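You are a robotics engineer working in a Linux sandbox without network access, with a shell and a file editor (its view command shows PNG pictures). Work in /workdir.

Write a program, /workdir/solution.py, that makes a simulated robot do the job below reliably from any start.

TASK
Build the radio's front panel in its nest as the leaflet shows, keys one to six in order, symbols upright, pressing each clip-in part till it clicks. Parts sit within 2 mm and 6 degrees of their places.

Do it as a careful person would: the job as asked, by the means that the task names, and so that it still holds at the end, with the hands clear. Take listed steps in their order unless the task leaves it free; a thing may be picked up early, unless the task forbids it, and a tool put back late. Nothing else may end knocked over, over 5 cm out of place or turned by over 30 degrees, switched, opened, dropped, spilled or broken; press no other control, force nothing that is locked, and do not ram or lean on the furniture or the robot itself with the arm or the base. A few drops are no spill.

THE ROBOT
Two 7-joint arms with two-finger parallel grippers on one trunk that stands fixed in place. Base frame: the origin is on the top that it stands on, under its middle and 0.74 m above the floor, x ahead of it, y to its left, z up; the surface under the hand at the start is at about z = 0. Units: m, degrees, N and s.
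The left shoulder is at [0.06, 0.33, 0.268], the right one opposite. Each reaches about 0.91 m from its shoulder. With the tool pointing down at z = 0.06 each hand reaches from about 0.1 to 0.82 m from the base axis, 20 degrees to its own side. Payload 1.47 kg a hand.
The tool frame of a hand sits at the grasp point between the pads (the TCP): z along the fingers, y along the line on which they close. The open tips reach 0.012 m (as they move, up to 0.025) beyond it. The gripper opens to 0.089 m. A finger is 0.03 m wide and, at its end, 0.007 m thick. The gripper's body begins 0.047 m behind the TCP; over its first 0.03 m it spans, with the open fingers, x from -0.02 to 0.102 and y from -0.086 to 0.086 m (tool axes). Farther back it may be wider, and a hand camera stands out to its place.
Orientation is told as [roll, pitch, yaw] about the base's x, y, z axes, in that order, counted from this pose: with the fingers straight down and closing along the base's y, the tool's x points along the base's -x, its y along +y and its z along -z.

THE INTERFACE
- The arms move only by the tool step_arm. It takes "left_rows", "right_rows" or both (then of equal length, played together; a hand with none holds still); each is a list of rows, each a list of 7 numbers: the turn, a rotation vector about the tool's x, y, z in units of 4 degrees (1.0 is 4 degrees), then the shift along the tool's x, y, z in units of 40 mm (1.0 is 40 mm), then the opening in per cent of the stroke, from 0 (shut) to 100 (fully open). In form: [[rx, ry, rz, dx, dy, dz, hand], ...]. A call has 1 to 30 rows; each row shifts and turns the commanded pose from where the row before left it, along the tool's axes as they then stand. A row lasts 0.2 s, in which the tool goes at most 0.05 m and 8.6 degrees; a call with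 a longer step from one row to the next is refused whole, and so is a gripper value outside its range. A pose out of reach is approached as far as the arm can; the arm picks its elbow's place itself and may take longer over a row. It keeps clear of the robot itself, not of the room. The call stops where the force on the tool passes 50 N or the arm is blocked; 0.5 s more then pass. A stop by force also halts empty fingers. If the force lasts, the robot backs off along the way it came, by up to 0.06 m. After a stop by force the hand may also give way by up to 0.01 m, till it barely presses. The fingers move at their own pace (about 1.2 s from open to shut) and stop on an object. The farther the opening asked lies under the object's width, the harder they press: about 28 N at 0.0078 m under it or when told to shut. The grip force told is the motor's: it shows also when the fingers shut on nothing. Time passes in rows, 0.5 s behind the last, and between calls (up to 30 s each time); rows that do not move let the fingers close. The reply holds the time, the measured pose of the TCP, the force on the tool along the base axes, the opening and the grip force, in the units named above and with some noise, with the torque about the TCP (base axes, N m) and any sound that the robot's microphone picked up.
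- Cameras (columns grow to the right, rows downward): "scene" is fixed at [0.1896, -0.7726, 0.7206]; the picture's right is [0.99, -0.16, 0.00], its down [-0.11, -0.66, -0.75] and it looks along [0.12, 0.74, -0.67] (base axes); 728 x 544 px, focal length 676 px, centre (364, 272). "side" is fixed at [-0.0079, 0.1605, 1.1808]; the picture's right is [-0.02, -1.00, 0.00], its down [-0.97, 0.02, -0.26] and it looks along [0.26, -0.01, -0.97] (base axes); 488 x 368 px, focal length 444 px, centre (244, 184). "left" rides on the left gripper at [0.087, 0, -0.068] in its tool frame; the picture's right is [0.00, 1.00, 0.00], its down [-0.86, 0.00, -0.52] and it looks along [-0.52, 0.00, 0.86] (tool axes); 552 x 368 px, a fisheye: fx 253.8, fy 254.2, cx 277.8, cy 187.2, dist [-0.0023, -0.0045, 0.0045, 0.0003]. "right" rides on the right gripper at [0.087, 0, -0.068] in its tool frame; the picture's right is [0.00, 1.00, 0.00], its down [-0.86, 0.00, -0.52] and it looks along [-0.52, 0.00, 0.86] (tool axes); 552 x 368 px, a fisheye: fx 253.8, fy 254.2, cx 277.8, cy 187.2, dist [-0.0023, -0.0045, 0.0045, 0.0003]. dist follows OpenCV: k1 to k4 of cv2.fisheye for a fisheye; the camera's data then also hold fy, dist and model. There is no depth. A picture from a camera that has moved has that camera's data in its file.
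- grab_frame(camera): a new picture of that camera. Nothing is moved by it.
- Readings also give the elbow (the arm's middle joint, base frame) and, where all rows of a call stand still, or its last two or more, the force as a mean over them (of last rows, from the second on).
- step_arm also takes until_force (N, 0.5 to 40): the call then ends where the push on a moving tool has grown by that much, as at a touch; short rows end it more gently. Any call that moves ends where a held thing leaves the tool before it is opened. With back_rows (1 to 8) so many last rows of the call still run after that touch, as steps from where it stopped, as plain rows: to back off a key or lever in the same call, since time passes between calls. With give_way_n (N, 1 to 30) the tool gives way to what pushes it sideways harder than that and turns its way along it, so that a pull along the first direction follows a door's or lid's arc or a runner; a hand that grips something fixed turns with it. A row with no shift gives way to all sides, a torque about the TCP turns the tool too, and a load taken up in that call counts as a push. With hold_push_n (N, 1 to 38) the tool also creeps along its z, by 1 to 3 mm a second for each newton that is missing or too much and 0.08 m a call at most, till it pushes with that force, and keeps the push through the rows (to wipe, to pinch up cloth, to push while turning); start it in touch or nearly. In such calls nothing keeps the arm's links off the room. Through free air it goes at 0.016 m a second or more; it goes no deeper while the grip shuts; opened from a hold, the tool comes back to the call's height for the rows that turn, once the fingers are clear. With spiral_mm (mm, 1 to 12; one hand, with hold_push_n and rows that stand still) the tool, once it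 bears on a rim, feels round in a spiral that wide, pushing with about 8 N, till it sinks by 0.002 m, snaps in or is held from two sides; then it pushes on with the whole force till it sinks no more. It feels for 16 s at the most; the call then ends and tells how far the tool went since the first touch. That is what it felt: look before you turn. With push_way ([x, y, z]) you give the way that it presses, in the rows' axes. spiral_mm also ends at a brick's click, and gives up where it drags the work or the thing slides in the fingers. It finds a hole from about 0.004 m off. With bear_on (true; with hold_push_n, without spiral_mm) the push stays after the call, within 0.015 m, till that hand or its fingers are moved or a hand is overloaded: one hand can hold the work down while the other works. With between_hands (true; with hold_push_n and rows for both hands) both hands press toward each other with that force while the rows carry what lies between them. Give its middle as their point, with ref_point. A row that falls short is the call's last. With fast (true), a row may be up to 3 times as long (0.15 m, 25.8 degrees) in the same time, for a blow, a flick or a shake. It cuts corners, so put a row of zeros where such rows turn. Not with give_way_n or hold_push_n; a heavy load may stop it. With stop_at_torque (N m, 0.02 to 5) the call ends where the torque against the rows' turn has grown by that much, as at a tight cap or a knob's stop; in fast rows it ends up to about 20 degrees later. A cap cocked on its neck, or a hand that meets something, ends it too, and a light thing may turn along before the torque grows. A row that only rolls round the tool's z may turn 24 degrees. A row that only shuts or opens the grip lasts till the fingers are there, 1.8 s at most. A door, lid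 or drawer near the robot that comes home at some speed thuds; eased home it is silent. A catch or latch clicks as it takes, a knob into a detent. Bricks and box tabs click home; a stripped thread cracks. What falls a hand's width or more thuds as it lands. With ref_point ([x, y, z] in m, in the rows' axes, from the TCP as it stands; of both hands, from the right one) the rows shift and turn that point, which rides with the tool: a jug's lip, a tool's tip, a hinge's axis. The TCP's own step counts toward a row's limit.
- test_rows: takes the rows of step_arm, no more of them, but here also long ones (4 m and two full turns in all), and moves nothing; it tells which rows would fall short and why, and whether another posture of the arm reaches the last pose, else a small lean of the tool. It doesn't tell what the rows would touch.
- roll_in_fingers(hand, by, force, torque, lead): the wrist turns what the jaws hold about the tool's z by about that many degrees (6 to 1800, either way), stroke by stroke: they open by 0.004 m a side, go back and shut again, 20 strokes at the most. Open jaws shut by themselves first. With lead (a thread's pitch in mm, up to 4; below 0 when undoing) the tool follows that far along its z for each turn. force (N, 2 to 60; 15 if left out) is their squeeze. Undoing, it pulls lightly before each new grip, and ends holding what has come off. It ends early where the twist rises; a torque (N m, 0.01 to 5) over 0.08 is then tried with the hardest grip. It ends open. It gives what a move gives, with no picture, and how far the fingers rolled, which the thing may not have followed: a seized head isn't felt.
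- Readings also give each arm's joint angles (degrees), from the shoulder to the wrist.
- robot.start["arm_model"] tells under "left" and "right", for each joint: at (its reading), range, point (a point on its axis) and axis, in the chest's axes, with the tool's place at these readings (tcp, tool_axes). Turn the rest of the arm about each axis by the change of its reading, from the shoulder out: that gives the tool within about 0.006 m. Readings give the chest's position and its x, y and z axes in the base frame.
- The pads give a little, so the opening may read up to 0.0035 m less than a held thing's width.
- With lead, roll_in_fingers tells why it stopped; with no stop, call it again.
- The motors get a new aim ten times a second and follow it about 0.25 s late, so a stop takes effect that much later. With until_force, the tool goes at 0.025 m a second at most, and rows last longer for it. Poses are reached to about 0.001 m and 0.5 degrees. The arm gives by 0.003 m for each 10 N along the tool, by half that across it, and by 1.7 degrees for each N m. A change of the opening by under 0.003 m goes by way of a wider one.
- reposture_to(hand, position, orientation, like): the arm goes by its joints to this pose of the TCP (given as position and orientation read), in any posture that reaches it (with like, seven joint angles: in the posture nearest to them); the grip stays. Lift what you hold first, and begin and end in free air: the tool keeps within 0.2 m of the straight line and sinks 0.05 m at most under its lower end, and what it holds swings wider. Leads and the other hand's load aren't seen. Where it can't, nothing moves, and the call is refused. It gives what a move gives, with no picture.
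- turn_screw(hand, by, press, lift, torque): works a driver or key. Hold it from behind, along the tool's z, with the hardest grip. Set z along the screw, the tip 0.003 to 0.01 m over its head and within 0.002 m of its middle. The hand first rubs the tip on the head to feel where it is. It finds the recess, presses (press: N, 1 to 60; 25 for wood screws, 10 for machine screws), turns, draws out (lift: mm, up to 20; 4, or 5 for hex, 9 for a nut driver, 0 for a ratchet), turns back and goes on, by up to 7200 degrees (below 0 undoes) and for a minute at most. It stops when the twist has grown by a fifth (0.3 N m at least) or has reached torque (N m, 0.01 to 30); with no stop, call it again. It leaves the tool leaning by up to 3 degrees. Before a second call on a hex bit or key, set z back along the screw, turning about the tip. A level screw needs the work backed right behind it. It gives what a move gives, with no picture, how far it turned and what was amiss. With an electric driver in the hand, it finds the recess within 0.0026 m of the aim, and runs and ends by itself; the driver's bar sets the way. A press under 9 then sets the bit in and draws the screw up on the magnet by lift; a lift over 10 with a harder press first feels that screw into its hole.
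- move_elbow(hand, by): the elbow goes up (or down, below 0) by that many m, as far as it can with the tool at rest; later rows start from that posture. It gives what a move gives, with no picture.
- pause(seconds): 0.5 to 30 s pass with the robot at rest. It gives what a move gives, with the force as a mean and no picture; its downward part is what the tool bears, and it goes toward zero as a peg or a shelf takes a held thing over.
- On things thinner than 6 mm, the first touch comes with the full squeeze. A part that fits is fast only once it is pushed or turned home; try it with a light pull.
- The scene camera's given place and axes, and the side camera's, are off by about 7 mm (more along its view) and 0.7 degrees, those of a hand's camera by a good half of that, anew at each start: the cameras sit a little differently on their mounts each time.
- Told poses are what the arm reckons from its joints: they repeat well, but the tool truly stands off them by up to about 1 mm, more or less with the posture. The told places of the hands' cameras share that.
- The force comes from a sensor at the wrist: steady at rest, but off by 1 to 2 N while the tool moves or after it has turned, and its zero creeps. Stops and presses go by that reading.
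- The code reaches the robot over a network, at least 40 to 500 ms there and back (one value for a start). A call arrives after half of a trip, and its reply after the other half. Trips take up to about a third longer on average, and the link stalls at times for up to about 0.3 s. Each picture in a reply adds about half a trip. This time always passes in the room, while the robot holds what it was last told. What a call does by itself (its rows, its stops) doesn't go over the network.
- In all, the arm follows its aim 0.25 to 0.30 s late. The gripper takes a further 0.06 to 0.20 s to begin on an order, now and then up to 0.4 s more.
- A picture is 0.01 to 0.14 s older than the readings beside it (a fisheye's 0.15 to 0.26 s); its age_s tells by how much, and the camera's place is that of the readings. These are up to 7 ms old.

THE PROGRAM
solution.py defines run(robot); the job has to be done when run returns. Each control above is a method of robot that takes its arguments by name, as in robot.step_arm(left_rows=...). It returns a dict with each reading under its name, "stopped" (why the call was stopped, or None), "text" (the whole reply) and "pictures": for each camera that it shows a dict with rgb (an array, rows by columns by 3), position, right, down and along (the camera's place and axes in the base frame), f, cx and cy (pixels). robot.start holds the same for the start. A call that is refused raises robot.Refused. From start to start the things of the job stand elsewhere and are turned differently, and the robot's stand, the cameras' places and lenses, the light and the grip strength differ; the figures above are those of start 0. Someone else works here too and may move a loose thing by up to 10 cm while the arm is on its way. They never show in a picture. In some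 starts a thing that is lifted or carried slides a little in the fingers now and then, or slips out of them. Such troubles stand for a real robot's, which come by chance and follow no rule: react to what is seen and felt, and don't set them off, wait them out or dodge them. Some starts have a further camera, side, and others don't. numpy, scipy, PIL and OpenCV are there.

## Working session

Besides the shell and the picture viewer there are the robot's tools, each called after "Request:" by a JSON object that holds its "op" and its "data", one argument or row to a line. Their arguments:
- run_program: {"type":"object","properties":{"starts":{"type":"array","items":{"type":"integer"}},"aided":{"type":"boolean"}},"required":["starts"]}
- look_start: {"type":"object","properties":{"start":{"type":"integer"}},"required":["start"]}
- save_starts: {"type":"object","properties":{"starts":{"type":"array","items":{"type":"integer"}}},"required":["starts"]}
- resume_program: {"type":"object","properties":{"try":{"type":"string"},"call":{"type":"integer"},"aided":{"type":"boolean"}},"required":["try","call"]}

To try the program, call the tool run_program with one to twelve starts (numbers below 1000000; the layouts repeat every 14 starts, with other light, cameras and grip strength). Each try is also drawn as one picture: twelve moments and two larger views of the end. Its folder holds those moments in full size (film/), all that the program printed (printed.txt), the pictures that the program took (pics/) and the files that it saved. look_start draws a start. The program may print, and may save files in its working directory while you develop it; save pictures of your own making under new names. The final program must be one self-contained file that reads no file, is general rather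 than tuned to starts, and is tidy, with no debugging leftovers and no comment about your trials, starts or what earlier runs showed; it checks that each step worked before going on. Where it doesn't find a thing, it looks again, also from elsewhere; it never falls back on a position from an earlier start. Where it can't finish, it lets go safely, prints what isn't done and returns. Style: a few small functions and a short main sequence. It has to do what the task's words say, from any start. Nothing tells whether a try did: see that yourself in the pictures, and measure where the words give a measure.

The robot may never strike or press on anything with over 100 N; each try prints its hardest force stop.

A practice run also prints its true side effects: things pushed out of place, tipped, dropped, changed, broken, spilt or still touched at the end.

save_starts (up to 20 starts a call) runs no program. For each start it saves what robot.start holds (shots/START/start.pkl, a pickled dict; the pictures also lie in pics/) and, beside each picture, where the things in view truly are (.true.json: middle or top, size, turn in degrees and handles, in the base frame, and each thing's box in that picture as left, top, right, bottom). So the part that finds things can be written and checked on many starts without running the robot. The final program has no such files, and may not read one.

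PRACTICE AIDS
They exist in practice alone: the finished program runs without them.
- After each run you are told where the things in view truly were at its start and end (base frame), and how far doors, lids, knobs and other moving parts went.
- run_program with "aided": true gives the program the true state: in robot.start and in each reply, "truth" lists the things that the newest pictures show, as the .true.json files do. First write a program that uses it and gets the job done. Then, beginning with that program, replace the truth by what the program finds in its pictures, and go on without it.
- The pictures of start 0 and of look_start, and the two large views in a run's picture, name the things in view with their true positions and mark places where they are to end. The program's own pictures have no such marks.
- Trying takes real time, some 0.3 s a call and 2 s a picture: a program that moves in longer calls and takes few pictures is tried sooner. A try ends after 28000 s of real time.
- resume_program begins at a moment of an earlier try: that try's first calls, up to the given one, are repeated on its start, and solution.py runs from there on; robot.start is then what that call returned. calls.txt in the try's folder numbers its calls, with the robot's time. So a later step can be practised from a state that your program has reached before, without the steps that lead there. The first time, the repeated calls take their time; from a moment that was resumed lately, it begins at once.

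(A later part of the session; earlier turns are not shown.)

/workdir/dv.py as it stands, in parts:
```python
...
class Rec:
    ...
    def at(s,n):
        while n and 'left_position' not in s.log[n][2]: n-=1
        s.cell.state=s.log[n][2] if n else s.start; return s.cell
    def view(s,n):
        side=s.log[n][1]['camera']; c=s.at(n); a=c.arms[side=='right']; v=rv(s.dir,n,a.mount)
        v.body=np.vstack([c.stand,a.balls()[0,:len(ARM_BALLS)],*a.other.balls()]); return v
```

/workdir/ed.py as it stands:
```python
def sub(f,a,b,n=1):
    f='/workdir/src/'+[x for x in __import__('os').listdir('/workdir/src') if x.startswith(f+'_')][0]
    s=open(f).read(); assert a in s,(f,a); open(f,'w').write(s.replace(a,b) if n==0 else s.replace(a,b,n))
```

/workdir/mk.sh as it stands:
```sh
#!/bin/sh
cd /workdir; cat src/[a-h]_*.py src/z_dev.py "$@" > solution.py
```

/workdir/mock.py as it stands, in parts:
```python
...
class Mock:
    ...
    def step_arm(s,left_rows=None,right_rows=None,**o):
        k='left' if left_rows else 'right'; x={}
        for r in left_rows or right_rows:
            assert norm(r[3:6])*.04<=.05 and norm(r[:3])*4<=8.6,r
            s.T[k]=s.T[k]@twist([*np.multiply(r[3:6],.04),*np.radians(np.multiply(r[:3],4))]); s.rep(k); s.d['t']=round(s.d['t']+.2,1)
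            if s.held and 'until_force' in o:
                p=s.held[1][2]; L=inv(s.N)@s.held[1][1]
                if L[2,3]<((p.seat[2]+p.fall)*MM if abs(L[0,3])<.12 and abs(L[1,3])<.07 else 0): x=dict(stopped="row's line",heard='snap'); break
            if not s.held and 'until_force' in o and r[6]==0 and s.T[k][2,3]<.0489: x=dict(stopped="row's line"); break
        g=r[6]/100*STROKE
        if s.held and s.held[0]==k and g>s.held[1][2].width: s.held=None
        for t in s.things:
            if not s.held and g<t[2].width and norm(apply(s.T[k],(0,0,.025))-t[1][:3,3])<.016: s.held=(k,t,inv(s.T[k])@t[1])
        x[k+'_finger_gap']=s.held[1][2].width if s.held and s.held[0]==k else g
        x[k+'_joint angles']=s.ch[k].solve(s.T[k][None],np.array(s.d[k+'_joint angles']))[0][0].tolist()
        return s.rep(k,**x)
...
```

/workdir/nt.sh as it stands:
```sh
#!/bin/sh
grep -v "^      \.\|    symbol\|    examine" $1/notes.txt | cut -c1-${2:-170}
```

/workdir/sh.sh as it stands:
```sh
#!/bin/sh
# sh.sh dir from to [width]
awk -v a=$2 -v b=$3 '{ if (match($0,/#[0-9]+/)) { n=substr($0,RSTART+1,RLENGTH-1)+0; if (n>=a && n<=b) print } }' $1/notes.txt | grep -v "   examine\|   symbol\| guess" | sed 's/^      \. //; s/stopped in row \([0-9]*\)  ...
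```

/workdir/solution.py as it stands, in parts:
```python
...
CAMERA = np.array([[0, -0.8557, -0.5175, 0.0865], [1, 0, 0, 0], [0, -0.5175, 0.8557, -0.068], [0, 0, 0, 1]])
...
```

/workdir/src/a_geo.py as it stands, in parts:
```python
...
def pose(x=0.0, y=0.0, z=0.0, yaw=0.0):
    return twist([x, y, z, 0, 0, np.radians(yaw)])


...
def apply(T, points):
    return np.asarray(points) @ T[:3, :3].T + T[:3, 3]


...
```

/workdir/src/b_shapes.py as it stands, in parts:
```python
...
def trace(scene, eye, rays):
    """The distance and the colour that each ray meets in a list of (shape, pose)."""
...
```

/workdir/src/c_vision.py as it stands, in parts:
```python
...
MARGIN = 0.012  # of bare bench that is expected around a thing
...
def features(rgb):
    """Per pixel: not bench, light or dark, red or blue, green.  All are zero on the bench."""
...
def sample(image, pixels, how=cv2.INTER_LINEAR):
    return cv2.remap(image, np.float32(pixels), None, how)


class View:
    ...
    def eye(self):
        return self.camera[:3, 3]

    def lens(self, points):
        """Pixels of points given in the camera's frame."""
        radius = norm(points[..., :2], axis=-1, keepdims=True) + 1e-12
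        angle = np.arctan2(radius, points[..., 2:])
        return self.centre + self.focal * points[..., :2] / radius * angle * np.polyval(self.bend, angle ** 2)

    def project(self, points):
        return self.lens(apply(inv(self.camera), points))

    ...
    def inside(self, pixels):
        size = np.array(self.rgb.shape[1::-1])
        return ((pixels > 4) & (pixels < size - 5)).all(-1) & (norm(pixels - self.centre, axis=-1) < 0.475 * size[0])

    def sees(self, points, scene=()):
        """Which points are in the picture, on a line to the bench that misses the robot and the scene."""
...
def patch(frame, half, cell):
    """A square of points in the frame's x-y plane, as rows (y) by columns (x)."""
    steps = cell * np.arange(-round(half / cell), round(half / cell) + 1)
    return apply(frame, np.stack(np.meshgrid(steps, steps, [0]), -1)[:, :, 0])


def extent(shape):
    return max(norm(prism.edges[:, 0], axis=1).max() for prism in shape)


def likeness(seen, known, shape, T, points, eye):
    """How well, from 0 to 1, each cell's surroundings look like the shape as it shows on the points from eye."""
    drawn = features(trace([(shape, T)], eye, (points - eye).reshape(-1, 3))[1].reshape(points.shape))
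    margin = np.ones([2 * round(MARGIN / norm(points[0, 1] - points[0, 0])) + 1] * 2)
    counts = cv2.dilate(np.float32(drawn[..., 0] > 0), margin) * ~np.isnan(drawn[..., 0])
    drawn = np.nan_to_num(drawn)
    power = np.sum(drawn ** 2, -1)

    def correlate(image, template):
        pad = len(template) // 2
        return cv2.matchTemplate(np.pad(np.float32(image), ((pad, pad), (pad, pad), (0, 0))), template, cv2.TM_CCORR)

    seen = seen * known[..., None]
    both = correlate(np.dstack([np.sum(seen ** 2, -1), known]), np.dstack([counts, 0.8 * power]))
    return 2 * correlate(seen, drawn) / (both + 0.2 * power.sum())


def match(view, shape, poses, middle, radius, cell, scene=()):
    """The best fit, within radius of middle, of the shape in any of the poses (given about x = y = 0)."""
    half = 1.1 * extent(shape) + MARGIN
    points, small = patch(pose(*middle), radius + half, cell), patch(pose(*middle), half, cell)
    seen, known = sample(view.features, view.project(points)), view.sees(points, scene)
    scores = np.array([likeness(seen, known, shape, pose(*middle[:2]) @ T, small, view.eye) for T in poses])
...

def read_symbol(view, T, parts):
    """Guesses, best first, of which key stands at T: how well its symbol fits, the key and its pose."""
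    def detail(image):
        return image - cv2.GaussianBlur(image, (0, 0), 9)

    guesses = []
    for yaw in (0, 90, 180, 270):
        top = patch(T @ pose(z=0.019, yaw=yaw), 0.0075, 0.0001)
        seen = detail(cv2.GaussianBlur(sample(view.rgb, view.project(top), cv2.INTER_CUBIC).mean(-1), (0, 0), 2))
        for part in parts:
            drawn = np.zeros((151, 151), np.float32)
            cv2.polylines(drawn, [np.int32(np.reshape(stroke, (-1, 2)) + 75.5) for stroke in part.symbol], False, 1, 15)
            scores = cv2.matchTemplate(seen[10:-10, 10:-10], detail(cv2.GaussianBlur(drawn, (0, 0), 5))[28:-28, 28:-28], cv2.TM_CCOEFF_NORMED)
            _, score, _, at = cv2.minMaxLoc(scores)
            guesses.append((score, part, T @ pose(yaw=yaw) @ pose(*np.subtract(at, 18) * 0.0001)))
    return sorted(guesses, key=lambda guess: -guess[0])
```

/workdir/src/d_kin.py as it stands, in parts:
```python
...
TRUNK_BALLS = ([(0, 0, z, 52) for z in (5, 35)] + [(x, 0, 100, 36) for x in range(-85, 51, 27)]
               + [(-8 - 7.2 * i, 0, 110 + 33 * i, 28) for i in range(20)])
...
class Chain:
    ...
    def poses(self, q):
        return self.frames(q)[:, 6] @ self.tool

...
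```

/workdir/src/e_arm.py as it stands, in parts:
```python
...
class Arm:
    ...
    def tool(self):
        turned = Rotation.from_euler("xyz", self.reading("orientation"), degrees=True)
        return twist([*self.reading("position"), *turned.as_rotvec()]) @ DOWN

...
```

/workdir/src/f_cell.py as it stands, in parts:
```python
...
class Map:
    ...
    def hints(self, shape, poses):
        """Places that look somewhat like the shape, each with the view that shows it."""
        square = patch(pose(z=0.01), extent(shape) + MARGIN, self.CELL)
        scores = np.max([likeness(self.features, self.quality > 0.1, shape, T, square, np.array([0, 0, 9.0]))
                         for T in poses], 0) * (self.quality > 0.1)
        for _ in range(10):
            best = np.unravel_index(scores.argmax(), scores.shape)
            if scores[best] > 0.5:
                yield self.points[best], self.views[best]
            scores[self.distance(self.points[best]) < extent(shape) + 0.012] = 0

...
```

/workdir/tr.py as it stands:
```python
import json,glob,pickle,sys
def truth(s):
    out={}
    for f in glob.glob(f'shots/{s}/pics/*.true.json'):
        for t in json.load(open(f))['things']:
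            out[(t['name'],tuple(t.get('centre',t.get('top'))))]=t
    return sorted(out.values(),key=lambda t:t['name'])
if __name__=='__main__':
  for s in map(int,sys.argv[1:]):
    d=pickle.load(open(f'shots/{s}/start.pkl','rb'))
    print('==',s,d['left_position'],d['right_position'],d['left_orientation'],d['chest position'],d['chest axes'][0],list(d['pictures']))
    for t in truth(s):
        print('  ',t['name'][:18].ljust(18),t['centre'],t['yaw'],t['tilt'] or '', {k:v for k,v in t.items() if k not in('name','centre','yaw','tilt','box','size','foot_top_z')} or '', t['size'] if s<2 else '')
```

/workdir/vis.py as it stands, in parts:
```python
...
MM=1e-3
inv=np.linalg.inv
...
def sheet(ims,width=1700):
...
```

```bash
cd /workdir && python3 - <<'E'
from ed import sub
s=open('src/c_vision.py').read()
a=s.index('def likeness('); b=s.index('def read_symbol(')
s=s[:a]+'''def likeness(seen, known, shape, T, points, eye):
    """How well, from 0 to 1, each window of the seen features looks like the shape as it shows on the points from eye."""
    drawn = features(trace([(shape, T)], eye, (points - eye).reshape(-1, 3))[1].reshape(points.shape))
    margin = np.ones([2 * round(MARGIN / norm(points[0, 1] - points[0, 0])) + 1] * 2)
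    counts = cv2.dilate(np.float32(drawn[..., 0] > 0), margin) * ~np.isnan(drawn[..., 0])
    drawn, seen = np.nan_to_num(drawn), seen * known[..., None]
    power = np.sum(drawn ** 2, -1)
    both = cv2.matchTemplate(np.dstack([np.sum(seen ** 2, -1), known]), np.dstack([counts, 0.8 * power]), cv2.TM_CCORR)
    return 2 * cv2.matchTemplate(seen, drawn, cv2.TM_CCORR) / (both + 0.2 * power.sum())


def match(view, shape, poses, middle, radius, cell, scene=()):
    """The best fit, within radius of middle, of the shape in any of the poses (given about x = y = 0)."""
    places, window = patch(pose(*middle), radius, cell), patch(pose(*middle), 1.1 * extent(shape) + MARGIN, cell)
    points = patch(pose(*middle), cell * (len(places) // 2 + len(window) // 2), cell)
    seen, known = sample(view.features, view.project(points)), view.sees(points, scene)
    scores = np.array([likeness(seen, known, shape, pose(*middle[:2]) @ T, window, view.eye) for T in poses])
    best, row, column = np.unravel_index(scores.argmax(), scores.shape)
    return pose(*places[row, column, :2]) @ poses[best], scores.max()


'''+s[b:]
open('src/c_vision.py','w').write(s)
sub('f','''        square = patch(pose(z=0.01), extent(shape) + MARGIN, self.CELL)
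        scores = np.max([likeness(self.features, self.quality > 0.1, shape, T, square, np.array([0, 0, 9.0]))
                         for T in poses], 0) * (self.quality > 0.1)
''','''        window = patch(pose(z=0.01), extent(shape) + MARGIN, self.CELL)
        rim = len(window) // 2
        seen, known = np.pad(self.features, ((rim,), (rim,), (0,))), np.pad(self.quality > 0.1, rim)
        scores = np.max([likeness(seen, known, shape, T, window, np.array([0, 0, 9.0])) for T in poses], 0)
        scores *= self.quality > 0.1
''')
s=open('/workdir/mock.py').read()
s=s.replace("if not s.held and g<t[2].width and","if not s.held and g<t[2].width<s.d[k+'_finger_gap'] and")
open('/workdir/mock.py','w').write(s)
E
export OMP_NUM_THREADS=1 OPENBLAS_NUM_THREADS=1; (timeout 550 python3 mock.py 0 & timeout 550 python3 mock.py 1; wait);  sed -n 8,30p /tmp/mock0/prof.txt | cut -c1-120
```

```text
bezel: it is not in the fingers
bezel: it is not in the fingers
bezel: it is not in the fingers
dev: robot time 272.4 real 106 cpu 105
bezel: it is not in the fingers
bezel: it is not in the fingers
bezel: it is not in the fingers
dev: robot time 267.4 real 107 cpu 107

   ncalls  tottime  percall  cumtime  percall filename:lineno(function)
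        1    0.000    0.000  105.923  105.923 /workdir/src/z_dev.py:67(run)
        1    0.001    0.001  105.921  105.921 /workdir/src/h_job.py:151(run)
       13    0.002    0.000   91.674    7.052 /workdir/src/h_job.py:119(fit)
       13    0.001    0.000   76.672    5.898 /workdir/src/g_find.py:114(find)
     3000    2.127    0.001   53.529    0.018 /workdir/src/c_vision.py:171(likeness)
       18    0.002    0.000   47.721    2.651 /workdir/src/g_find.py:83(best_guess)
       46    0.029    0.001   36.136    0.786 /workdir/src/f_cell.py:44(hints)
       27    0.105    0.004   28.987    1.074 /workdir/src/f_cell.py:114(look)
       13    0.001    0.000   21.148    1.627 /workdir/src/g_find.py:101(inspect)
     4394    2.293    0.001   19.969    0.005 /workdir/src/b_shapes.py:54(trace)
       52    0.002    0.000   19.518    0.375 /workdir/src/e_arm.py:182(picture)
       44    0.071    0.002   19.018    0.432 /workdir/src/c_vision.py:182(match)
      291    0.026    0.000   16.981    0.058 /workdir/src/z_dev.py:39(f)
    21613    2.337    0.000   16.941    0.001 /workdir/src/b_shapes.py:37(cast)
       52    0.699    0.013   16.311    0.314 /workdir/mock.py:44(grab_frame)
       63    0.076    0.001   16.049    0.255 /workdir/src/f_cell.py:89(reach)
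       41    0.002    0.000   15.888    0.388 /workdir/src/g_find.py:63(glance)
    33708   11.361    0.000   14.597    0.000 /workdir/src/b_shapes.py:39(span)
        1    0.001    0.001   14.212   14.212 /workdir/src/h_job.py:141(set_up)
      820    1.222    0.001    9.706    0.012 /workdir/src/d_kin.py:83(solve)
     1073    0.484    0.000    9.405    0.009 /workdir/src/e_arm.py:64(clearance)
```

```bash
cd /workdir && sed -i 's/<.016: s.held/<.026: s.held/' mock.py && ./mk.sh
```

```text
(no output)
```

Request:
{"op": "run_program", "data": {
  "starts": [0,1,3,4,8,9],
  "aided": true
}}

```text
start 0: the program ran to its end; ended at 638 s after 321 calls; force stops 0; side effects: none; picture: runs/019_start0/film.png
truly, at the start (base frame, m): white light guide middle [0.39, -0.192, 0.012], turned -108.0 degrees; silver knob ring middle [0.168, 0.331, 0.004], turned -47.0 degrees; silver knob ring middle [0.135, 0.424, 0.004], turned -3.0 degrees; display middle [0.408, 0.137, 0.007], turned 68.0 degrees; number one key middle [0.149, -0.005, 0.01], turned -47.0 degrees; number two key middle [0.434, 0.045, 0.01], turned -74.0 degrees; number three key middle [0.205, -0.154, 0.01], turned -109.0 degrees; number four key middle [0.2, 0.01, 0.01], turned -120.0 degrees; number five key middle [0.291, -0.115, 0.01], turned -72.0 degrees; number six key middle [0.244, -0.078, 0.01], turned -91.0 degrees; red power key middle [0.175, -0.052, 0.01], turned -65.0 degrees; blue eject key middle [0.174, -0.232, 0.01], turned 47.0 degrees; black bezel middle [0.398, 0.531, 0.009], turned 180.0 degrees; silver slot trim middle [0.361, 0.382, 0.006], turned 56.0 degrees; black fascia knob middle [0.156, 0.078, 0.01], turned 6.0 degrees; black fascia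 knob middle [0.4, -0.369, 0.01], turned -71.0 degrees
truly, at the end (base frame, m): white light guide middle [0.303, 0.17, 0.022], turned -90.0 degrees; silver knob ring middle [0.168, 0.331, 0.004], turned -47.0 degrees; silver knob ring middle [0.135, 0.424, 0.004], turned -3.0 degrees; display middle [0.303, 0.17, 0.031], turned -90.0 degrees; number one key middle [0.241, 0.225, 0.03], turned -90.0 degrees; number two key middle [0.241, 0.203, 0.03], turned -90.0 degrees; number three key middle [0.241, 0.181, 0.03], turned -90.0 degrees; number four key middle [0.241, 0.159, 0.03], turned -90.0 degrees; number five key middle [0.241, 0.137, 0.03], turned -90.0 degrees; number six key middle [0.241, 0.115, 0.03], turned -90.0 degrees; red power key middle [0.307, 0.262, 0.03], turned -90.0 degrees; blue eject key middle [0.307, 0.078, 0.03], turned -90.0 degrees; black bezel middle [0.411, 0.495, 0.015], turned -179.0 degrees; silver slot trim middle [0.361, 0.413, 0.005], turned 38.0 degrees; black fascia knob middle [0.156, 0.078, 0.01], turned 6.0 degrees; black fascia knob middle [0.4, -0.369, 0.01], turned -71.0 degrees
bezel: it is not in the fingers
bezel: the fingers met something
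bezel: the fingers met something
dev: robot time 637.5 real 866 cpu 155

start 1: the program ran to its end; ended at 1320 s after 645 calls; force stops 0; side effects: none; picture: runs/019_start1/film.png
truly, at the start (base frame, m): white light guide middle [0.616, -0.361, 0.012], turned -58.0 degrees; silver knob ring middle [-0.065, -0.116, 0.004], turned 173.0 degrees; silver knob ring middle [0.085, -0.146, 0.004], turned 110.0 degrees; display middle [0.709, -0.264, 0.007], turned 179.0 degrees; number one key middle [0.389, -0.352, 0.01], turned -96.0 degrees; number two key middle [0.426, -0.12, 0.01], turned -76.0 degrees; number three key middle [0.537, -0.275, 0.01], turned -133.0 degrees; number four key middle [0.353, -0.388, 0.01], turned -72.0 degrees; number five key middle [0.42, -0.291, 0.01], turned 37.0 degrees; number six key middle [0.547, -0.23, 0.01], turned -40.0 degrees; red power key middle [0.347, -0.455, 0.01], turned -30.0 degrees; blue eject key middle [0.511, -0.491, 0.01], turned -45.0 degrees; black bezel middle [0.188, 0.206, 0.009], turned 20.0 degrees; silver slot trim middle [0.171, -0.307, 0.006], turned -54.0 degrees; black fascia knob middle [0.479, -0.537, 0.01], turned 165.0 degrees; black fascia knob middle [0.269, -0.392, 0.01], turned -12.0 degrees
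truly, at the end (base frame, m): white light guide middle [0.306, -0.16, 0.022], turned -45.0 degrees; silver knob ring middle [-0.065, -0.116, 0.004], turned 173.0 degrees; silver knob ring middle [0.085, -0.146, 0.004], turned 110.0 degrees; display middle [0.306, -0.16, 0.031], turned -45.0 degrees; number one key middle [0.223, -0.165, 0.03], turned -45.0 degrees; number two key middle [0.239, -0.181, 0.03], turned -45.0 degrees; number three key middle [0.255, -0.197, 0.03], turned -45.0 degrees; number four key middle [0.27, -0.212, 0.03], turned -45.0 degrees; number five key middle [0.286, -0.228, 0.03], turned -45.0 degrees; number six key middle [0.301, -0.243, 0.03], turned -45.0 degrees; red power key middle [0.244, -0.093, 0.03], turned -45.0 degrees; blue eject key middle [0.374, -0.223, 0.03], turned -45.0 degrees; black bezel middle [0.295, -0.172, 0.037], turned -45.0 degrees; silver slot trim middle [0.171, -0.307, 0.006], turned -54.0 degrees; black fascia knob middle [0.479, -0.537, 0.01], turned 165.0 degrees; black fascia knob middle [0.269, -0.392, 0.01], turned -12.0 degrees
key 2: it is not to be seen
key 4: it is not to be seen
key 4: it is not to be seen
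slot trim: no hand can get there
slot trim: no hand can get there
slot trim: no hand can get there
dev: robot time 1319.8 real 1772 cpu 314

start 3: the program ran to its end; ended at 392 s after 166 calls; force stops 0; side effects: none; picture: runs/019_start3/film.png
truly, at the start (base frame, m): white light guide middle [0.371, -0.213, 0.012], turned -91.0 degrees; silver knob ring middle [0.215, 0.478, 0.004], turned 163.0 degrees; silver knob ring middle [0.233, 0.619, 0.004], turned -136.0 degrees; display middle [0.436, 0.058, 0.007], turned -94.0 degrees; number one key middle [0.135, -0.052, 0.01], turned 68.0 degrees; number two key middle [0.329, -0.026, 0.01], turned -99.0 degrees; number three key middle [0.307, -0.152, 0.01], turned 89.0 degrees; number four key middle [0.224, -0.057, 0.01], turned -96.0 degrees; number five key middle [0.145, -0.145, 0.01], turned -84.0 degrees; number six key middle [0.327, -0.095, 0.01], turned -64.0 degrees; red power key middle [0.259, -0.117, 0.01], turned -60.0 degrees; blue eject key middle [0.386, -0.048, 0.01], turned -49.0 degrees; black bezel middle [0.405, 0.502, 0.009], turned -93.0 degrees; silver slot trim middle [0.15, 0.259, 0.006], turned -76.0 degrees; black fascia knob middle [0.374, -0.112, 0.01], turned -27.0 degrees; black fascia knob middle [0.494, -0.121, 0.01], turned 104.0 degrees
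truly, at the end (base frame, m): white light guide middle [0.303, 0.17, 0.022], turned -90.0 degrees; silver knob ring middle [0.215, 0.478, 0.004], turned 163.0 degrees; silver knob ring middle [0.233, 0.619, 0.004], turned -136.0 degrees; display middle [0.303, 0.17, 0.031], turned -90.0 degrees; number one key middle [0.135, -0.052, 0.01], turned 68.0 degrees; number two key middle [0.329, -0.026, 0.01], turned -99.0 degrees; number three key middle [0.307, -0.152, 0.01], turned 89.0 degrees; number four key middle [0.224, -0.057, 0.01], turned -96.0 degrees; number five key middle [0.145, -0.145, 0.01], turned -84.0 degrees; number six key middle [0.327, -0.095, 0.01], turned -64.0 degrees; red power key middle [0.259, -0.117, 0.01], turned -60.0 degrees; blue eject key middle [0.386, -0.048, 0.01], turned -49.0 degrees; black bezel middle [0.405, 0.502, 0.009], turned -93.0 degrees; silver slot trim middle [0.15, 0.259, 0.006], turned -76.0 degrees; black fascia knob middle [0.374, -0.112, 0.01], turned -27.0 degrees; black fascia knob middle [0.494, -0.121, 0.01], turned 104.0 degrees
key 1: no hand can get there
key 1: no hand can get there
key 1: no hand can get there
dev: robot time 391.4 real 578 cpu 187

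start 4: the program ran to its end; ended at 1016 s after 509 calls; force stops 0; side effects: none; picture: runs/019_start4/film.png
truly, at the start (base frame, m): white light guide middle [0.39, -0.199, 0.012], turned -87.0 degrees; silver knob ring middle [0.137, 0.212, 0.004], turned -174.0 degrees; silver knob ring middle [0.426, 0.321, 0.004], turned -35.0 degrees; display middle [0.098, -0.128, 0.007], turned -136.0 degrees; number one key middle [0.179, -0.006, 0.01], turned -161.0 degrees; number two key middle [0.214, -0.003, 0.01], turned -111.0 degrees; number three key middle [0.354, -0.079, 0.01], turned -111.0 degrees; number four key middle [0.142, -0.014, 0.01], turned -58.0 degrees; number five key middle [0.219, -0.143, 0.01], turned -69.0 degrees; number six key middle [0.288, -0.026, 0.01], turned -75.0 degrees; red power key middle [0.204, -0.216, 0.01], turned -108.0 degrees; blue eject key middle [0.306, -0.227, 0.01], turned -99.0 degrees; black bezel middle [0.548, 0.467, 0.009], turned 13.0 degrees; silver slot trim middle [0.284, 0.441, 0.006], turned -168.0 degrees; black fascia knob middle [0.374, -0.029, 0.01], turned 151.0 degrees; black fascia knob middle [0.466, -0.271, 0.01], turned -47.0 degrees
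truly, at the end (base frame, m): white light guide middle [0.303, 0.17, 0.022], turned -90.0 degrees; silver knob ring middle [0.255, 0.266, 0.038], turned -161.0 degrees; silver knob ring middle [0.255, 0.074, 0.038], turned -85.0 degrees; display middle [0.303, 0.17, 0.031], turned -90.0 degrees; number one key middle [0.241, 0.225, 0.03], turned -90.0 degrees; number two key middle [0.241, 0.203, 0.03], turned -90.0 degrees; number three key middle [0.241, 0.181, 0.031], turned -90.0 degrees; number four key middle [0.241, 0.159, 0.031], turned -90.0 degrees; number five key middle [0.241, 0.137, 0.03], turned -90.0 degrees; number six key middle [0.241, 0.115, 0.03], turned -90.0 degrees; red power key middle [0.307, 0.262, 0.03], turned -90.0 degrees; blue eject key middle [0.307, 0.078, 0.03], turned -90.0 degrees; black bezel middle [0.287, 0.17, 0.037], turned -90.0 degrees; silver slot trim middle [0.34, 0.17, 0.04], turned 90.0 degrees; black fascia knob middle [0.255, 0.074, 0.048], turned 178.0 degrees; black fascia knob middle [0.255, 0.266, 0.048], turned 5.0 degrees
key 4: it is not to be seen
dev: robot time 1016.1 real 1417 cpu 176

start 8: the program ran to its end; ended at 184 s after 89 calls; force stops 0; side effects: none; picture: runs/019_start8/film.png
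truly, at the start (base frame, m): white light guide middle [0.637, -0.375, 0.012], turned -57.0 degrees; silver knob ring middle [-0.173, 0.023, 0.004], turned 67.0 degrees; silver knob ring middle [0.026, -0.097, 0.004], turned 27.0 degrees; display middle [0.239, -0.369, 0.007], turned 30.0 degrees; number one key middle [0.327, -0.376, 0.01], turned -15.0 degrees; number two key middle [0.488, -0.231, 0.01], turned -47.0 degrees; number three key middle [0.416, -0.372, 0.01], turned -51.0 degrees; number four key middle [0.442, -0.294, 0.01], turned -7.0 degrees; number five key middle [0.465, -0.261, 0.01], turned -126.0 degrees; number six key middle [0.523, -0.35, 0.01], turned -69.0 degrees; red power key middle [0.602, -0.435, 0.01], turned -115.0 degrees; blue eject key middle [0.544, -0.312, 0.01], turned 140.0 degrees; black bezel middle [0.154, 0.129, 0.009], turned -37.0 degrees; silver slot trim middle [0.368, -0.084, 0.006], turned -25.0 degrees; black fascia knob middle [0.343, -0.518, 0.01], turned -27.0 degrees; black fascia knob middle [0.402, -0.451, 0.01], turned 173.0 degrees
truly, at the end (base frame, m): white light guide middle [0.3, -0.156, 0.03], turned -31.0 degrees; silver knob ring middle [-0.173, 0.023, 0.004], turned 67.0 degrees; silver knob ring middle [0.026, -0.097, 0.004], turned 27.0 degrees; display middle [0.239, -0.369, 0.007], turned 30.0 degrees; number one key middle [0.327, -0.376, 0.01], turned -15.0 degrees; number two key middle [0.488, -0.231, 0.01], turned -47.0 degrees; number three key middle [0.416, -0.372, 0.01], turned -51.0 degrees; number four key middle [0.442, -0.294, 0.01], turned -7.0 degrees; number five key middle [0.465, -0.261, 0.01], turned -126.0 degrees; number six key middle [0.523, -0.35, 0.01],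 turned -69.0 degrees; red power key middle [0.602, -0.435, 0.01], turned -115.0 degrees; blue eject key middle [0.544, -0.312, 0.01], turned 140.0 degrees; black bezel middle [0.154, 0.129, 0.009], turned -37.0 degrees; silver slot trim middle [0.368, -0.084, 0.006], turned -25.0 degrees; black fascia knob middle [0.343, -0.518, 0.01], turned -27.0 degrees; black fascia knob middle [0.402, -0.451, 0.01], turned 173.0 degrees
light guide: it is not in the fingers
light guide: it is not in the fingers
light guide: it is not in the fingers
dev: robot time 183.7 real 234 cpu 45

start 9: the program ran to its end; ended at 193 s after 104 calls; force stops 0; side effects: none; picture: runs/019_start9/film.png
truly, at the start (base frame, m): white light guide middle [0.481, -0.195, 0.002], turned -110.0 degrees; silver knob ring middle [0.179, 0.341, 0.004], turned -157.0 degrees; silver knob ring middle [0.243, 0.425, 0.004], turned 20.0 degrees; display middle [0.131, -0.014, 0.007], turned 89.0 degrees; number one key middle [0.226, -0.095, 0.01], turned -93.0 degrees; number two key middle [0.436, 0.079, 0.01], turned -70.0 degrees; number three key middle [0.295, -0.008, 0.01], turned -76.0 degrees; number four key middle [0.241, -0.025, 0.01], turned -64.0 degrees; number five key middle [0.275, -0.125, 0.01], turned -106.0 degrees; number six key middle [0.401, -0.093, 0.01], turned -62.0 degrees; red power key middle [0.332, -0.194, 0.01], turned -165.0 degrees; blue eject key middle [0.442, -0.087, 0.01], turned -68.0 degrees; black bezel middle [0.435, 0.588, 0.009], turned -174.0 degrees; silver slot trim middle [0.426, 0.248, 0.006], turned 114.0 degrees; black fascia knob middle [0.127, -0.139, 0.01], turned -123.0 degrees; black fascia knob middle [0.392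, -0.042, 0.01], turned -166.0 degrees
truly, at the end (base frame, m): white light guide middle [0.303, 0.17, 0.022], turned -90.0 degrees; silver knob ring middle [0.179, 0.341, 0.004], turned -157.0 degrees; silver knob ring middle [0.243, 0.425, 0.004], turned 20.0 degrees; display middle [0.131, -0.014, 0.007], turned 89.0 degrees; number one key middle [0.226, -0.095, 0.01], turned -93.0 degrees; number two key middle [0.436, 0.079, 0.01], turned -70.0 degrees; number three key middle [0.295, -0.008, 0.01], turned -76.0 degrees; number four key middle [0.241, -0.025, 0.01], turned -64.0 degrees; number five key middle [0.275, -0.125, 0.01], turned -106.0 degrees; number six key middle [0.401, -0.093, 0.01], turned -62.0 degrees; red power key middle [0.332, -0.194, 0.01], turned -165.0 degrees; blue eject key middle [0.442, -0.087, 0.01], turned -68.0 degrees; black bezel middle [0.435, 0.588, 0.009], turned -174.0 degrees; silver slot trim middle [0.426, 0.248, 0.006], turned 114.0 degrees; black fascia knob middle [0.127, -0.139, 0.01], turned -123.0 degrees; black fascia knob middle [0.392, -0.042, 0.01], turned -166.0 degrees
light guide: the fingers met something
display: no hand can get there
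display: no hand can get there
display: no hand can get there
dev: robot time 192.6 real 258 cpu 64
```

```bash
cd /workdir; ./nt.sh runs/019_start4 150 | grep "down\|more\|spiral\|done\|feel\|==" | cut -c1-110; grep -h "pop\|thud\|crack" runs/019_start*/notes.txt | cut -c1-200
```

```text
63s #35 == light guide 
130s #65  down [0.09 0.32 8.  ]   TRUE [303. 170.  30.] -90.0 0
141s #70  feel -0.000  TRUE [303. 170.  22.] -90.0 0
143s #71  done   TRUE [303. 170.  22.] -90.0 0
143s #71 == display 
191s #91  down [ 0.03  0.16 -0.4 ] snap  TRUE [303. 170.  31.] -90.0 0
194s #93  done snap  TRUE [303. 170.  31.] -90.0 0
194s #93 == key 1 
233s #112  down [0.58 0.44 1.  ]   TRUE [241. 225.  31.] -90.0 1
236s #113  more <0.1 0.6 0.2 | 0.0 -0.1 -0.0> 15 snap
239s #115  done snap  TRUE [241. 225.  30.] -90.0 0
239s #115 == key 2 
268s #133  down [0.15 0.15 1.  ]   TRUE [241. 203.  31.] -90.0 0
271s #134  more <0.6 0.2 0.5 | 0.0 -0.0 0.2> 15 snap
274s #136  done snap  TRUE [241. 203.  30.] -90.0 0
274s #136 == key 3 
306s #154  down [0.24 0.5  0.7 ]   TRUE [241. 181.  31.] -90.0 0
308s #155  more <-0.1 0.1 0.3 | 0.0 0.0 -0.1> 15 snap
311s #157  done snap  TRUE [241. 181.  30.] -90.0 0
311s #157 == key 4 
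502s #243 == key 4 
598s #290  down [0.55 0.35 0.9 ] pop  TRUE [241. 159.  31.] -90.0 0
600s #291  more <-0.1 -0.3 0.2 | -0.1 -0.5 0.1> 15 pop
603s #292  more <-0.1 -0.4 0.5 | -0.1 -0.4 0.1> 21 popsnap
606s #294  done popsnap  TRUE [241. 159.  30.] -90.0 0
606s #294 == key 5 
636s #311  down [ 0.68 -0.07  3.9 ]   TRUE [242. 136.  34.] -90.0 0
639s #312  more <-0.3 -0.2 0.5 | -0.0 -0.3 -0.2> 15 snap
644s #314  done snap  TRUE [241. 137.  30.] -90.0 0
644s #314 == key 6 
675s #332  down [0.51 0.27 0.8 ]   TRUE [241. 115.  31.] -90.0 0
678s #333  more <-0.4 -0.0 0.4 | 0.1 0.1 0.1> 15 snap
681s #335  done snap  TRUE [241. 115.  30.] -90.0 0
681s #335 == power key 
710s #352  down [0.61 0.36 2.7 ]   TRUE [307. 262.  31.] -90.0 0
712s #353  more <-0.6 -0.1 -1.7 | -0.0 0.0 0.0> 15 snap
715s #355  done snap  TRUE [307. 262.  30.] -90.0 0
715s #355 == eject key 
744s #372  down [0.56 0.52 0.7 ]   TRUE [307.  78.  31.] -90.0 0
746s #373  more <-1.0 -0.4 0.5 | 0.1 -0.0 0.1> 15 snap
749s #375  done snap  TRUE [307.  78.  30.] -90.0 0
749s #375 == bezel 
789s #393  down [ 0.03  0.28 -0.6 ] snap  TRUE [287. 170.  37.] -90.0 0
792s #395  done snappop  TRUE [287. 170.  37.] -90.0 0
792s #395 == slot trim 
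849s #420  down [0.13 0.26 1.4 ] snap  TRUE [340. 170.  40.] 90.0 0
851s #422  done snap  TRUE [340. 170.  40.] 90.0 0
851s #422 == left ring 
903s #444  down [0.97 0.51 0.6 ]   TRUE [255. 266.  39.] -161.0 0  TRUE [426. 321.   4.] -35.0 0
905s #446  done   TRUE [255. 266.  38.] -161.0 0  TRUE [426. 321.   4.] -35.0 0
905s #446 == right ring 
942s #466  down [ 0.3  -0.13  0.  ]   TRUE [255. 266.  38.] -161.0 0  TRUE [255.  74.  38.] -85.0 0
945s #468  done   TRUE [255. 266.  38.] -161.0 0  TRUE [255.  74.  38.] -85.0 0
945s #468 == left knob 
979s #487  down [ 0.97  0.3  -0.3 ] snap  TRUE [374. -29.  10.] 151.0 0  TRUE [255. 266.  48.] 5.0 0
982s #489  done snap  TRUE [374. -29.  10.] 151.0 0  TRUE [255. 266.  48.] 5.0 0
982s #489 == right knob 
1013s #507  down [-0.21  0.29 -0.2 ] snap  TRUE [255.  74.  48.] 178.0 0  TRUE [255. 266.  48.] 5.0 0
1016s #509  done snap  TRUE [255.  74.  48.] 178.0 0  TRUE [255. 266.  48.] 5.0 0
      . #290 598.1 step l [241.4 154.   57.7] [0.0, -15.4, 89.9] F[-0.4, 0.4, 1.0] g13.9/24.6 stopped in row 14 (left hand): the force on the tool changed by as much as was asked; the commanded pose n
598s #290  down [0.55 0.35 0.9 ] pop  TRUE [241. 159.  31.] -90.0 0
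600s #291  more <-0.1 -0.3 0.2 | -0.1 -0.5 0.1> 15 pop
603s #292  more <-0.1 -0.4 0.5 | -0.1 -0.4 0.1> 21 popsnap
606s #294  done popsnap  TRUE [241. 159.  30.] -90.0 0
      . #394 790.9 step l [264.9 169.6  60. ] [-0.3, -0.1, 90.2] F[-0.1, 0.3, -0.3] g15.7/0.0  pop
792s #395  done snappop  TRUE [287. 170.  37.] -90.0 0
```

```bash
cd /workdir && echo S0; ./nt.sh runs/019_start0 150 | sed -n '/== bezel/,$p' | grep -v guess; echo S1; ./nt.sh runs/019_start1 130 | sed -n '/== key 2/,/== key 3/p' | head -14; echo S4; ./nt.sh runs/019_start4 130 | sed -n '/== key 4/,/== key 5/p' | head -12; echo S3;  ./nt.sh runs/019_start3 170 | sed -n '/== key 1/,$p' | head -12; echo S9;  ./nt.sh runs/019_start9 170 | sed -n '/== light/,$p' | grep -v guess | head -20
```

```text
S0
553s #285 == bezel 
563s #288  close <397.9 530.6 0.0 | 0.0 0.0 179.2> 0.929 0.964 1 0  TRUE [398. 531.   9.] 180.0 0
570s #292  hover <398.0 530.5 0.0 | 0.0 0.0 179.3> 0.865 left 0  TRUE [398. 531.   9.] 180.0 0
581s #298 TROUBLE it is not in the fingers  TRUE [411. 495.  15.] -179.0 5
581s #298 == bezel 
600s #304  close <413.1 493.6 0.0 | 0.0 0.0 -179.3> 0.923 0.521 1 0  TRUE [411. 495.  15.] -179.0 5
607s #308  hover <415.2 493.7 0.0 | 0.0 0.0 -179.5> 0.656 left 5  TRUE [411. 495.  15.] -179.0 5
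613s #311 TROUBLE the fingers met something  TRUE [411. 495.  15.] -179.0 5
613s #311 == bezel 
625s #314  close <413.5 493.8 0.0 | 0.0 0.0 -179.3> 0.932 0.530 1 0  TRUE [411. 495.  15.] -179.0 5
631s #318  hover <414.9 493.7 0.0 | 0.0 0.0 -179.5> 0.647 left 5  TRUE [411. 495.  15.] -179.0 5
638s #321 TROUBLE the fingers met something  TRUE [411. 495.  15.] -179.0 5
S1
230s #114 == key 2 
230s #114  guess 1.009 [ 0.43 -0.12  0.01] 0.544 [ 0.45 -0.63  0.01]
236s #117  close <426.0 -119.2 0.0 | 0.0 0.0 -97.5> 0.800 0.394 0.550 0.615  TRUE [ 426. -120.   10.] -76.0 0
236s #117  guess 0.753 [ 0.47 -0.53  0.01] 0.802 [-0.07  0.09  0.01]
245s #121  close <476.1 -536.5 0.0 | 0.0 0.0 134.2> 0.598 0.423 0.220 0.291  TRUE [ 426. -120.   10.] -76.0 0
245s #121  guess 0.725 [ 0.42 -0.29  0.01] 0.302 [ 0.64 -0.52  0.01]
251s #124  close <419.7 -291.4 0.0 | 0.0 0.0 -143.4> 0.810 0.761 0.533 0.916  TRUE [ 426. -120.   10.] -76.0 0
251s #124  guess 0.600 [ 0.54 -0.28  0.01] 0.810 [-0.08  0.08  0.01]
261s #128  guess 0.600 [ 0.54 -0.28  0.01] 0.341 [ 0.67 -0.29  0.01]
275s #134  guess 0.636 [ 0.55 -0.23  0.01] 0.298 [ 0.08 -0.34  0.01]
283s #137  guess 0.636 [ 0.55 -0.23  0.01] 0.229 [ 0.65 -0.56  0.01]
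289s #140  guess 0.636 [ 0.55 -0.23  0.01] 0.311 [0.07 0.34 0.01]
296s #143  guess 0.636 [ 0.55 -0.23  0.01] 0.303 [-0.25 -0.02  0.01]
312s #148  guess 0.636 [ 0.55 -0.23  0.01] 0.186 [ 0.79 -0.13  0.01]
S4
311s #157 == key 4 
311s #157  guess 1.175 [ 0.14 -0.01  0.01] 0.467 [ 0.04 -0.27  0.01]
315s #160  close <141.9 -14.8 0.0 | 0.0 0.0 -68.7> 0.825 0.490 0.759 0.544  TRUE [142. -14.  10.] -58.0 0
315s #160  guess 0.697 [ 0.47 -0.27  0.01] 0.399 [ 0.03 -0.2   0.01]
322s #163  guess 0.759 [ 0.22 -0.14  0.01] 0.759 [0.1  0.61 0.01]
327s #166  close <217.3 -144.1 0.0 | 0.0 0.0 120.9> 0.827 0.490 0.488 0.804  TRUE [142. -14.  10.] -58.0 0
327s #166  guess 0.697 [ 0.47 -0.27  0.01] 0.764 [0.11 0.62 0.01]
333s #169  guess 0.697 [ 0.47 -0.27  0.01] 0.273 [ 0.07 -0.32  0.01]
339s #172  close <467.6 -270.7 0.0 | 0.0 0.0 92.5> 0.598 0.549 0.256 0.246  TRUE [142. -14.  10.] -58.0 0
339s #172  guess 0.652 [0.54 0.4  0.01] 0.186 [ 0.66 -0.35  0.01]
346s #175  close <527.8 398.2 0.0 | 0.0 0.0 -85.3> 0.514 0.324 0.351 0.333  TRUE [142. -14.  10.] -58.0 0
346s #175  guess 0.578 [0.59 0.42 0.01] 0.333 [0.05 0.35 0.01]
S3
378s #157 == key 1 
378s #157  guess 0.960 [ 0.14 -0.05  0.01] 0.261 [0.44 0.06 0.01]
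384s #160  close <135.6 -52.2 0.0 | 0.0 0.0 67.6> 0.878 0.873 0.951 0.635  TRUE [135. -52.  10.] 68.0 0
384s #160 TROUBLE no hand can get there  TRUE [135. -52.  10.] 68.0 0
384s #160 == key 1 
384s #160  guess 1.265 [ 0.14 -0.05  0.01] 0.255 [0.42 0.05 0.01]
388s #163  close <135.7 -52.3 0.0 | 0.0 0.0 67.9> 0.869 0.900 0.955 0.635  TRUE [135. -52.  10.] 68.0 0
388s #163 TROUBLE no hand can get there  TRUE [135. -52.  10.] 68.0 0
388s #163 == key 1 
388s #163  guess 1.258 [ 0.14 -0.05  0.01] 0.255 [0.42 0.05 0.01]
391s #166  close <135.7 -52.3 0.0 | 0.0 0.0 68.1> 0.879 0.900 0.955 0.624  TRUE [135. -52.  10.] 68.0 0
391s #166 TROUBLE no hand can get there  TRUE [135. -52.  10.] 68.0 0
S9
54s #36 == light guide 
75s #45  close <-75.8 348.6 10.0 | 0.0 0.0 89.9> 0.813 0.471 1 0  TRUE [ 481. -195.    2.] -110.0 0
100s #55  close <131.4 -12.2 10.0 | 0.0 0.0 -90.5> 0.681 0.508 1 0  TRUE [ 481. -195.    2.] -110.0 0
115s #61  close <481.2 -195.3 0.0 | 0.0 0.0 69.7> 0.985 0.599 1 0  TRUE [ 481. -195.    2.] -110.0 0
121s #65  hover <481.0 -194.6 0.0 | 0.0 0.0 70.1> 0.834 right 5  TRUE [ 481. -195.    2.] -110.0 0
127s #68 TROUBLE the fingers met something  TRUE [ 513. -250.    2.] -111.0 0
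127s #68 == light guide 
133s #71  close <496.2 -214.5 0.0 | 0.0 0.0 159.4> 0.558 0.508 1 0  TRUE [ 513. -250.    2.] -111.0 0
139s #74  close <512.7 -250.6 0.0 | 0.0 0.0 69.4> 0.981 0.614 1 0  TRUE [ 513. -250.    2.] -111.0 0
144s #78  hover <512.8 -249.7 0.0 | 0.0 0.0 69.5> 0.645 right 5  TRUE [ 513. -250.    2.] -111.0 0
155s #85  held <-0.3 -0.1 0.0 | 0.0 0.0 -0.1> 0.735 exp <303.0 169.9 74.4 | 0.1 0.1 89.9>  TRUE [303. 169.  74.] -90.0 0
159s #88  down [-0.04 -0.21  7.1 ]   TRUE [303. 169.  30.] -90.0 0
169s #93  feel 0.001  TRUE [303. 170.  22.] -90.0 0
170s #94  done   TRUE [303. 170.  22.] -90.0 0
170s #94 == display 
180s #98  close <131.0 -13.9 0.0 | 0.0 0.0 89.5> 0.862 0.690 1 0  TRUE [131. -14.   7.] 89.0 0
180s #98 TROUBLE no hand can get there  TRUE [131. -14.   7.] 89.0 0
180s #98 == display 
186s #101  close <131.0 -13.8 0.0 | 0.0 0.0 89.5> 0.866 0.678 1 0  TRUE [131. -14.   7.] 89.0 0
186s #101 TROUBLE no hand can get there  TRUE [131. -14.   7.] 89.0 0
```

```bash
cd /workdir && ./sh.sh runs/019_start8 42 90 170
```

```text
#43 91.3 repo l [334.3 133.4 250.7] [-0.1, 16.1, 20.3] F[-0.8, 0.4, 1.5] g29.5/0.1  
#46 100.1 repo r [  62.1 -830.4  250.4] [-0.2, 0.1, -149.0] F[-0.4, -0.1, 0.0] g30.1/0.2  
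#47 103.4 repo r [ 613.5 -417.   250.9] [0.0, 16.0, -99.9] F[0.1, 0.0, 0.1] g30.1/0.1  
#50 110.7 repo r [ 623.7 -437.4   75.6] [0.0, 16.0, -99.9] F[0.1, 0.0, -0.2] g30.1/0.1  
112s #52  close <635.6 -375.5 10.0 | 0.0 0.0 -57.0> 0.956 0.538 1 0  TRUE [ 637. -375.   12.] -57.0 0
#53 114.9 repo r [ 635.8 -376.4   95.7] [0.0, 0.1, -56.9] F[0.4, -0.2, 0.2] g30.1/0.0  
#54 116.4 step r [ 636.1 -375.3   95.5] [0.0, 0.0, -56.9] F[-0.1, 0.1, -0.2] g54.0/0.0  
118s #56  hover <635.8 -374.8 10.0 | 0.0 0.0 -56.8> 0.905 right 0  TRUE [ 637. -375.   12.] -57.0 0
#57 119.6 step r [ 635.5 -374.8   58.7] [0.1, 0.0, -57.0] F[-0.1, -0.1, 0.4] g54.0/0.2  
#58 122.2 step r [ 636.  -375.    33.2] [0.1, 0.0, -56.9] F[0.3, 0.2, 0.0] g54.0/0.0  
#59 123.7 step r [ 636.4 -375.3   34.8] [0.2, 0.0, -56.9] F[-0.2, -0.4, 2.1] g42.5/6.0  
#60 125.1 step r [ 637.  -375.2   49.1] [0.3, -0.2, -56.9] F[0.7, -0.4, 0.6] g40.0/0.0 stopped in row 3 (right hand): the held thing left the tool; the commanded pose is 
125s #60 TROUBLE it is not in the fingers  TRUE [ 638. -374.   12.] -57.0 0
125s #60 == light guide 
#61 131.0 repo r [ 588.1 -415.7  251.5] [-0.1, 15.9, -139.9] F[0.0, -0.2, 0.1] g40.0/0.0  
#64 137.5 repo r [ 605.5 -429.9   76.1] [-0.1, 16.1, -120.0] F[-0.1, -0.2, -0.2] g40.0/0.1  
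139s #66  close <636.2 -374.7 10.0 | 0.0 0.0 123.0> 0.951 0.503 1 0  TRUE [ 638. -374.   12.] -57.0 0
#67 141.9 repo r [ 636.1 -374.3   95.5] [-0.1, -0.2, -56.7] F[0.2, 0.1, -0.3] g40.0/0.0  
#68 143.4 step r [ 636.1 -374.4   95.3] [0.0, -0.2, -56.9] F[0.3, -0.1, -0.4] g54.0/0.0  
145s #70  hover <636.2 -373.9 10.0 | 0.0 0.0 122.9> 0.609 right 5  TRUE [ 638. -374.   12.] -57.0 0
#71 146.5 step r [ 636.1 -373.1   57.7] [-0.1, -0.2, -56.9] F[0.0, -0.4, -0.4] g54.0/0.1  
#72 149.1 step r [ 636.4 -373.6   33.2] [0.0, -0.2, -56.9] F[0.0, 0.0, 0.1] g54.0/0.1  
#73 150.6 step r [ 636.9 -373.7   35. ] [0.2, -0.3, -56.9] F[-0.3, -0.1, 3.0] g41.9/4.9  
#74 152.0 step r [ 637.3 -374.1   49.3] [0.2, -0.4, -56.9] F[0.2, -0.2, 1.1] g40.0/0.0 stopped in row 3 (right hand): the held thing left the tool; the commanded pose is 
152s #74 TROUBLE it is not in the fingers  TRUE [ 639. -374.   12.] -57.0 0
152s #74 == light guide 
#75 158.2 repo r [ 605.3 -429.7  251. ] [0.0, 16.1, -120.0] F[0.4, 0.1, 0.1] g40.0/0.1  
#78 165.1 repo r [ 604.9 -429.9   75.5] [-0.1, 16.0, -120.0] F[-0.2, -0.5, -0.9] g40.0/0.1  
166s #80  close <636.7 -374.3 10.0 | 0.0 0.0 122.9> 0.960 0.497 1 0  TRUE [ 639. -374.   12.] -57.0 0
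#81 169.7 repo r [ 636.4 -374.5   94.6] [-0.2, -0.1, -56.9] F[-0.5, -0.3, 0.1] g40.0/0.1  
#82 171.2 step r [ 636.5 -373.9   95.5] [-0.1, -0.1, -57.0] F[-0.3, 0.0, -0.1] g54.0/0.0  
172s #84  hover <636.9 -373.5 10.0 | 0.0 0.0 122.9> 0.639 right 5  TRUE [ 639. -374.   12.] -57.0 0
#85 174.3 step r [ 637.1 -373.3   57.8] [-0.1, -0.1, -57.0] F[-0.3, 0.1, 0.4] g54.0/0.0  
#86 176.9 step r [ 636.9 -373.1   32.7] [-0.1, -0.1, -57.0] F[0.2, 0.3, -0.1] g54.0/0.0  
#87 179.1 step r [ 637.  -373.1   33.2] [-0.1, -0.1, -57.0] F[0.0, 0.1, -0.1] g43.9/11.2  
#88 181.0 step r [ 636.6 -373.2   95.4] [-0.1, -0.1, -57.0] F[0.1, -0.1, -0.8] g43.9/10.6  
#89 183.7 repo r [ 304.1 -161.    95.7] [0.0, -0.2, -44.9] F[0.5, 0.2, -0.3] g39.6/0.0 stopped (right hand): the held thing left the tool; the commanded pose is now the m
184s #89 TROUBLE it is not in the fingers  TRUE [ 300. -156.   30.] -31.0 0
```

```bash
cd /workdir && ./sh.sh runs/019_start9 66 68 150; cat > t8.py <<'E'
from dv import *
ims=[]
def balls(im,v,B,z):
    for b in B:
        c=apply(inv(v.camera),b[:3]); d=norm(c)
        if d<b[3]: continue
        a=c/d; u=np.cross(a,(0.3,1,0.1)); u/=norm(u); w=np.cross(a,u); s=b[3]/d; t=np.linspace(0,6.28,60)[:,None]
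        px=v.lens(a*np.sqrt(1-s*s)+s*(np.cos(t)*u+np.sin(t)*w)); px=px[v.inside(px)]; px=((px+.5)*z).astype(int); im[px[:,1],px[:,0]]=(0,0,255)
C=[]
for d in ('019_start3','019_start9','019_start1'):
    R=Rec(d)
    for n in R.pics:
        c=R.at(n); side=R.log[n][1]['camera']; cam=c.arms[side=='right'].tool@CAMERA; p=apply(inv(cam),(0.04,0,0.09))
        ang=np.degrees(np.arctan2(norm(p[:2]),p[2]))
        if norm(p)<0.36 and ang<50 and -0.6<p[1]/p[2]<0.2: C.append((R,n,cam[:3,3]))
print([(n,e) for _,n,e in C])
sel=[C[0]]
while len(sel)<min(4,len(C)): sel.append(max(C,key=lambda c:min(norm(c[2]-s[2]) for s in sel)))
for R,n,_ in sel:
    v=R.view(n); im=cv2.resize(np.uint8(255*(v.raw[...,::-1]/255)**.7),None,fx=1.4,fy=1.4); balls(im,v,np.array(TRUNK_BALLS[:12])*MM,1.4); ims.append(im)
cv2.imwrite('v/a.png',sheet(ims))
E
python3 t8.py | cut -c1-600
```

```text
#66 122.3 step r [ 481.1 -195.    47.7] [0.1, -0.1, -109.9] F[-1.0, 3.6, 2.4] g54.0/0.0  
#67 125.0 step r [ 481.4 -194.7   26.4] [0.2, -0.1, -109.9] F[0.2, 0.2, 0.7] g54.0/0.3 UF9 
#68 126.9 step r [ 481.1 -194.8   98.9] [0.2, 0.0, -109.9] F[0.0, 0.1, 0.0] g54.0/0.0  
127s #68 TROUBLE the fingers met something  TRUE [ 513. -250.    2.] -111.0 0
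127s #68 == light guide 
[(106, array([0.09, 0.01, 0.33])), (128, array([-0.08,  0.08,  0.34])), (168, array([0.08, 0.05, 0.33])), (203, array([0.06, 0.04, 0.33])), (279, array([-0.13, -0.09,  0.33])), (523, array([ 0.07, -0.01,  0.34]))]
```

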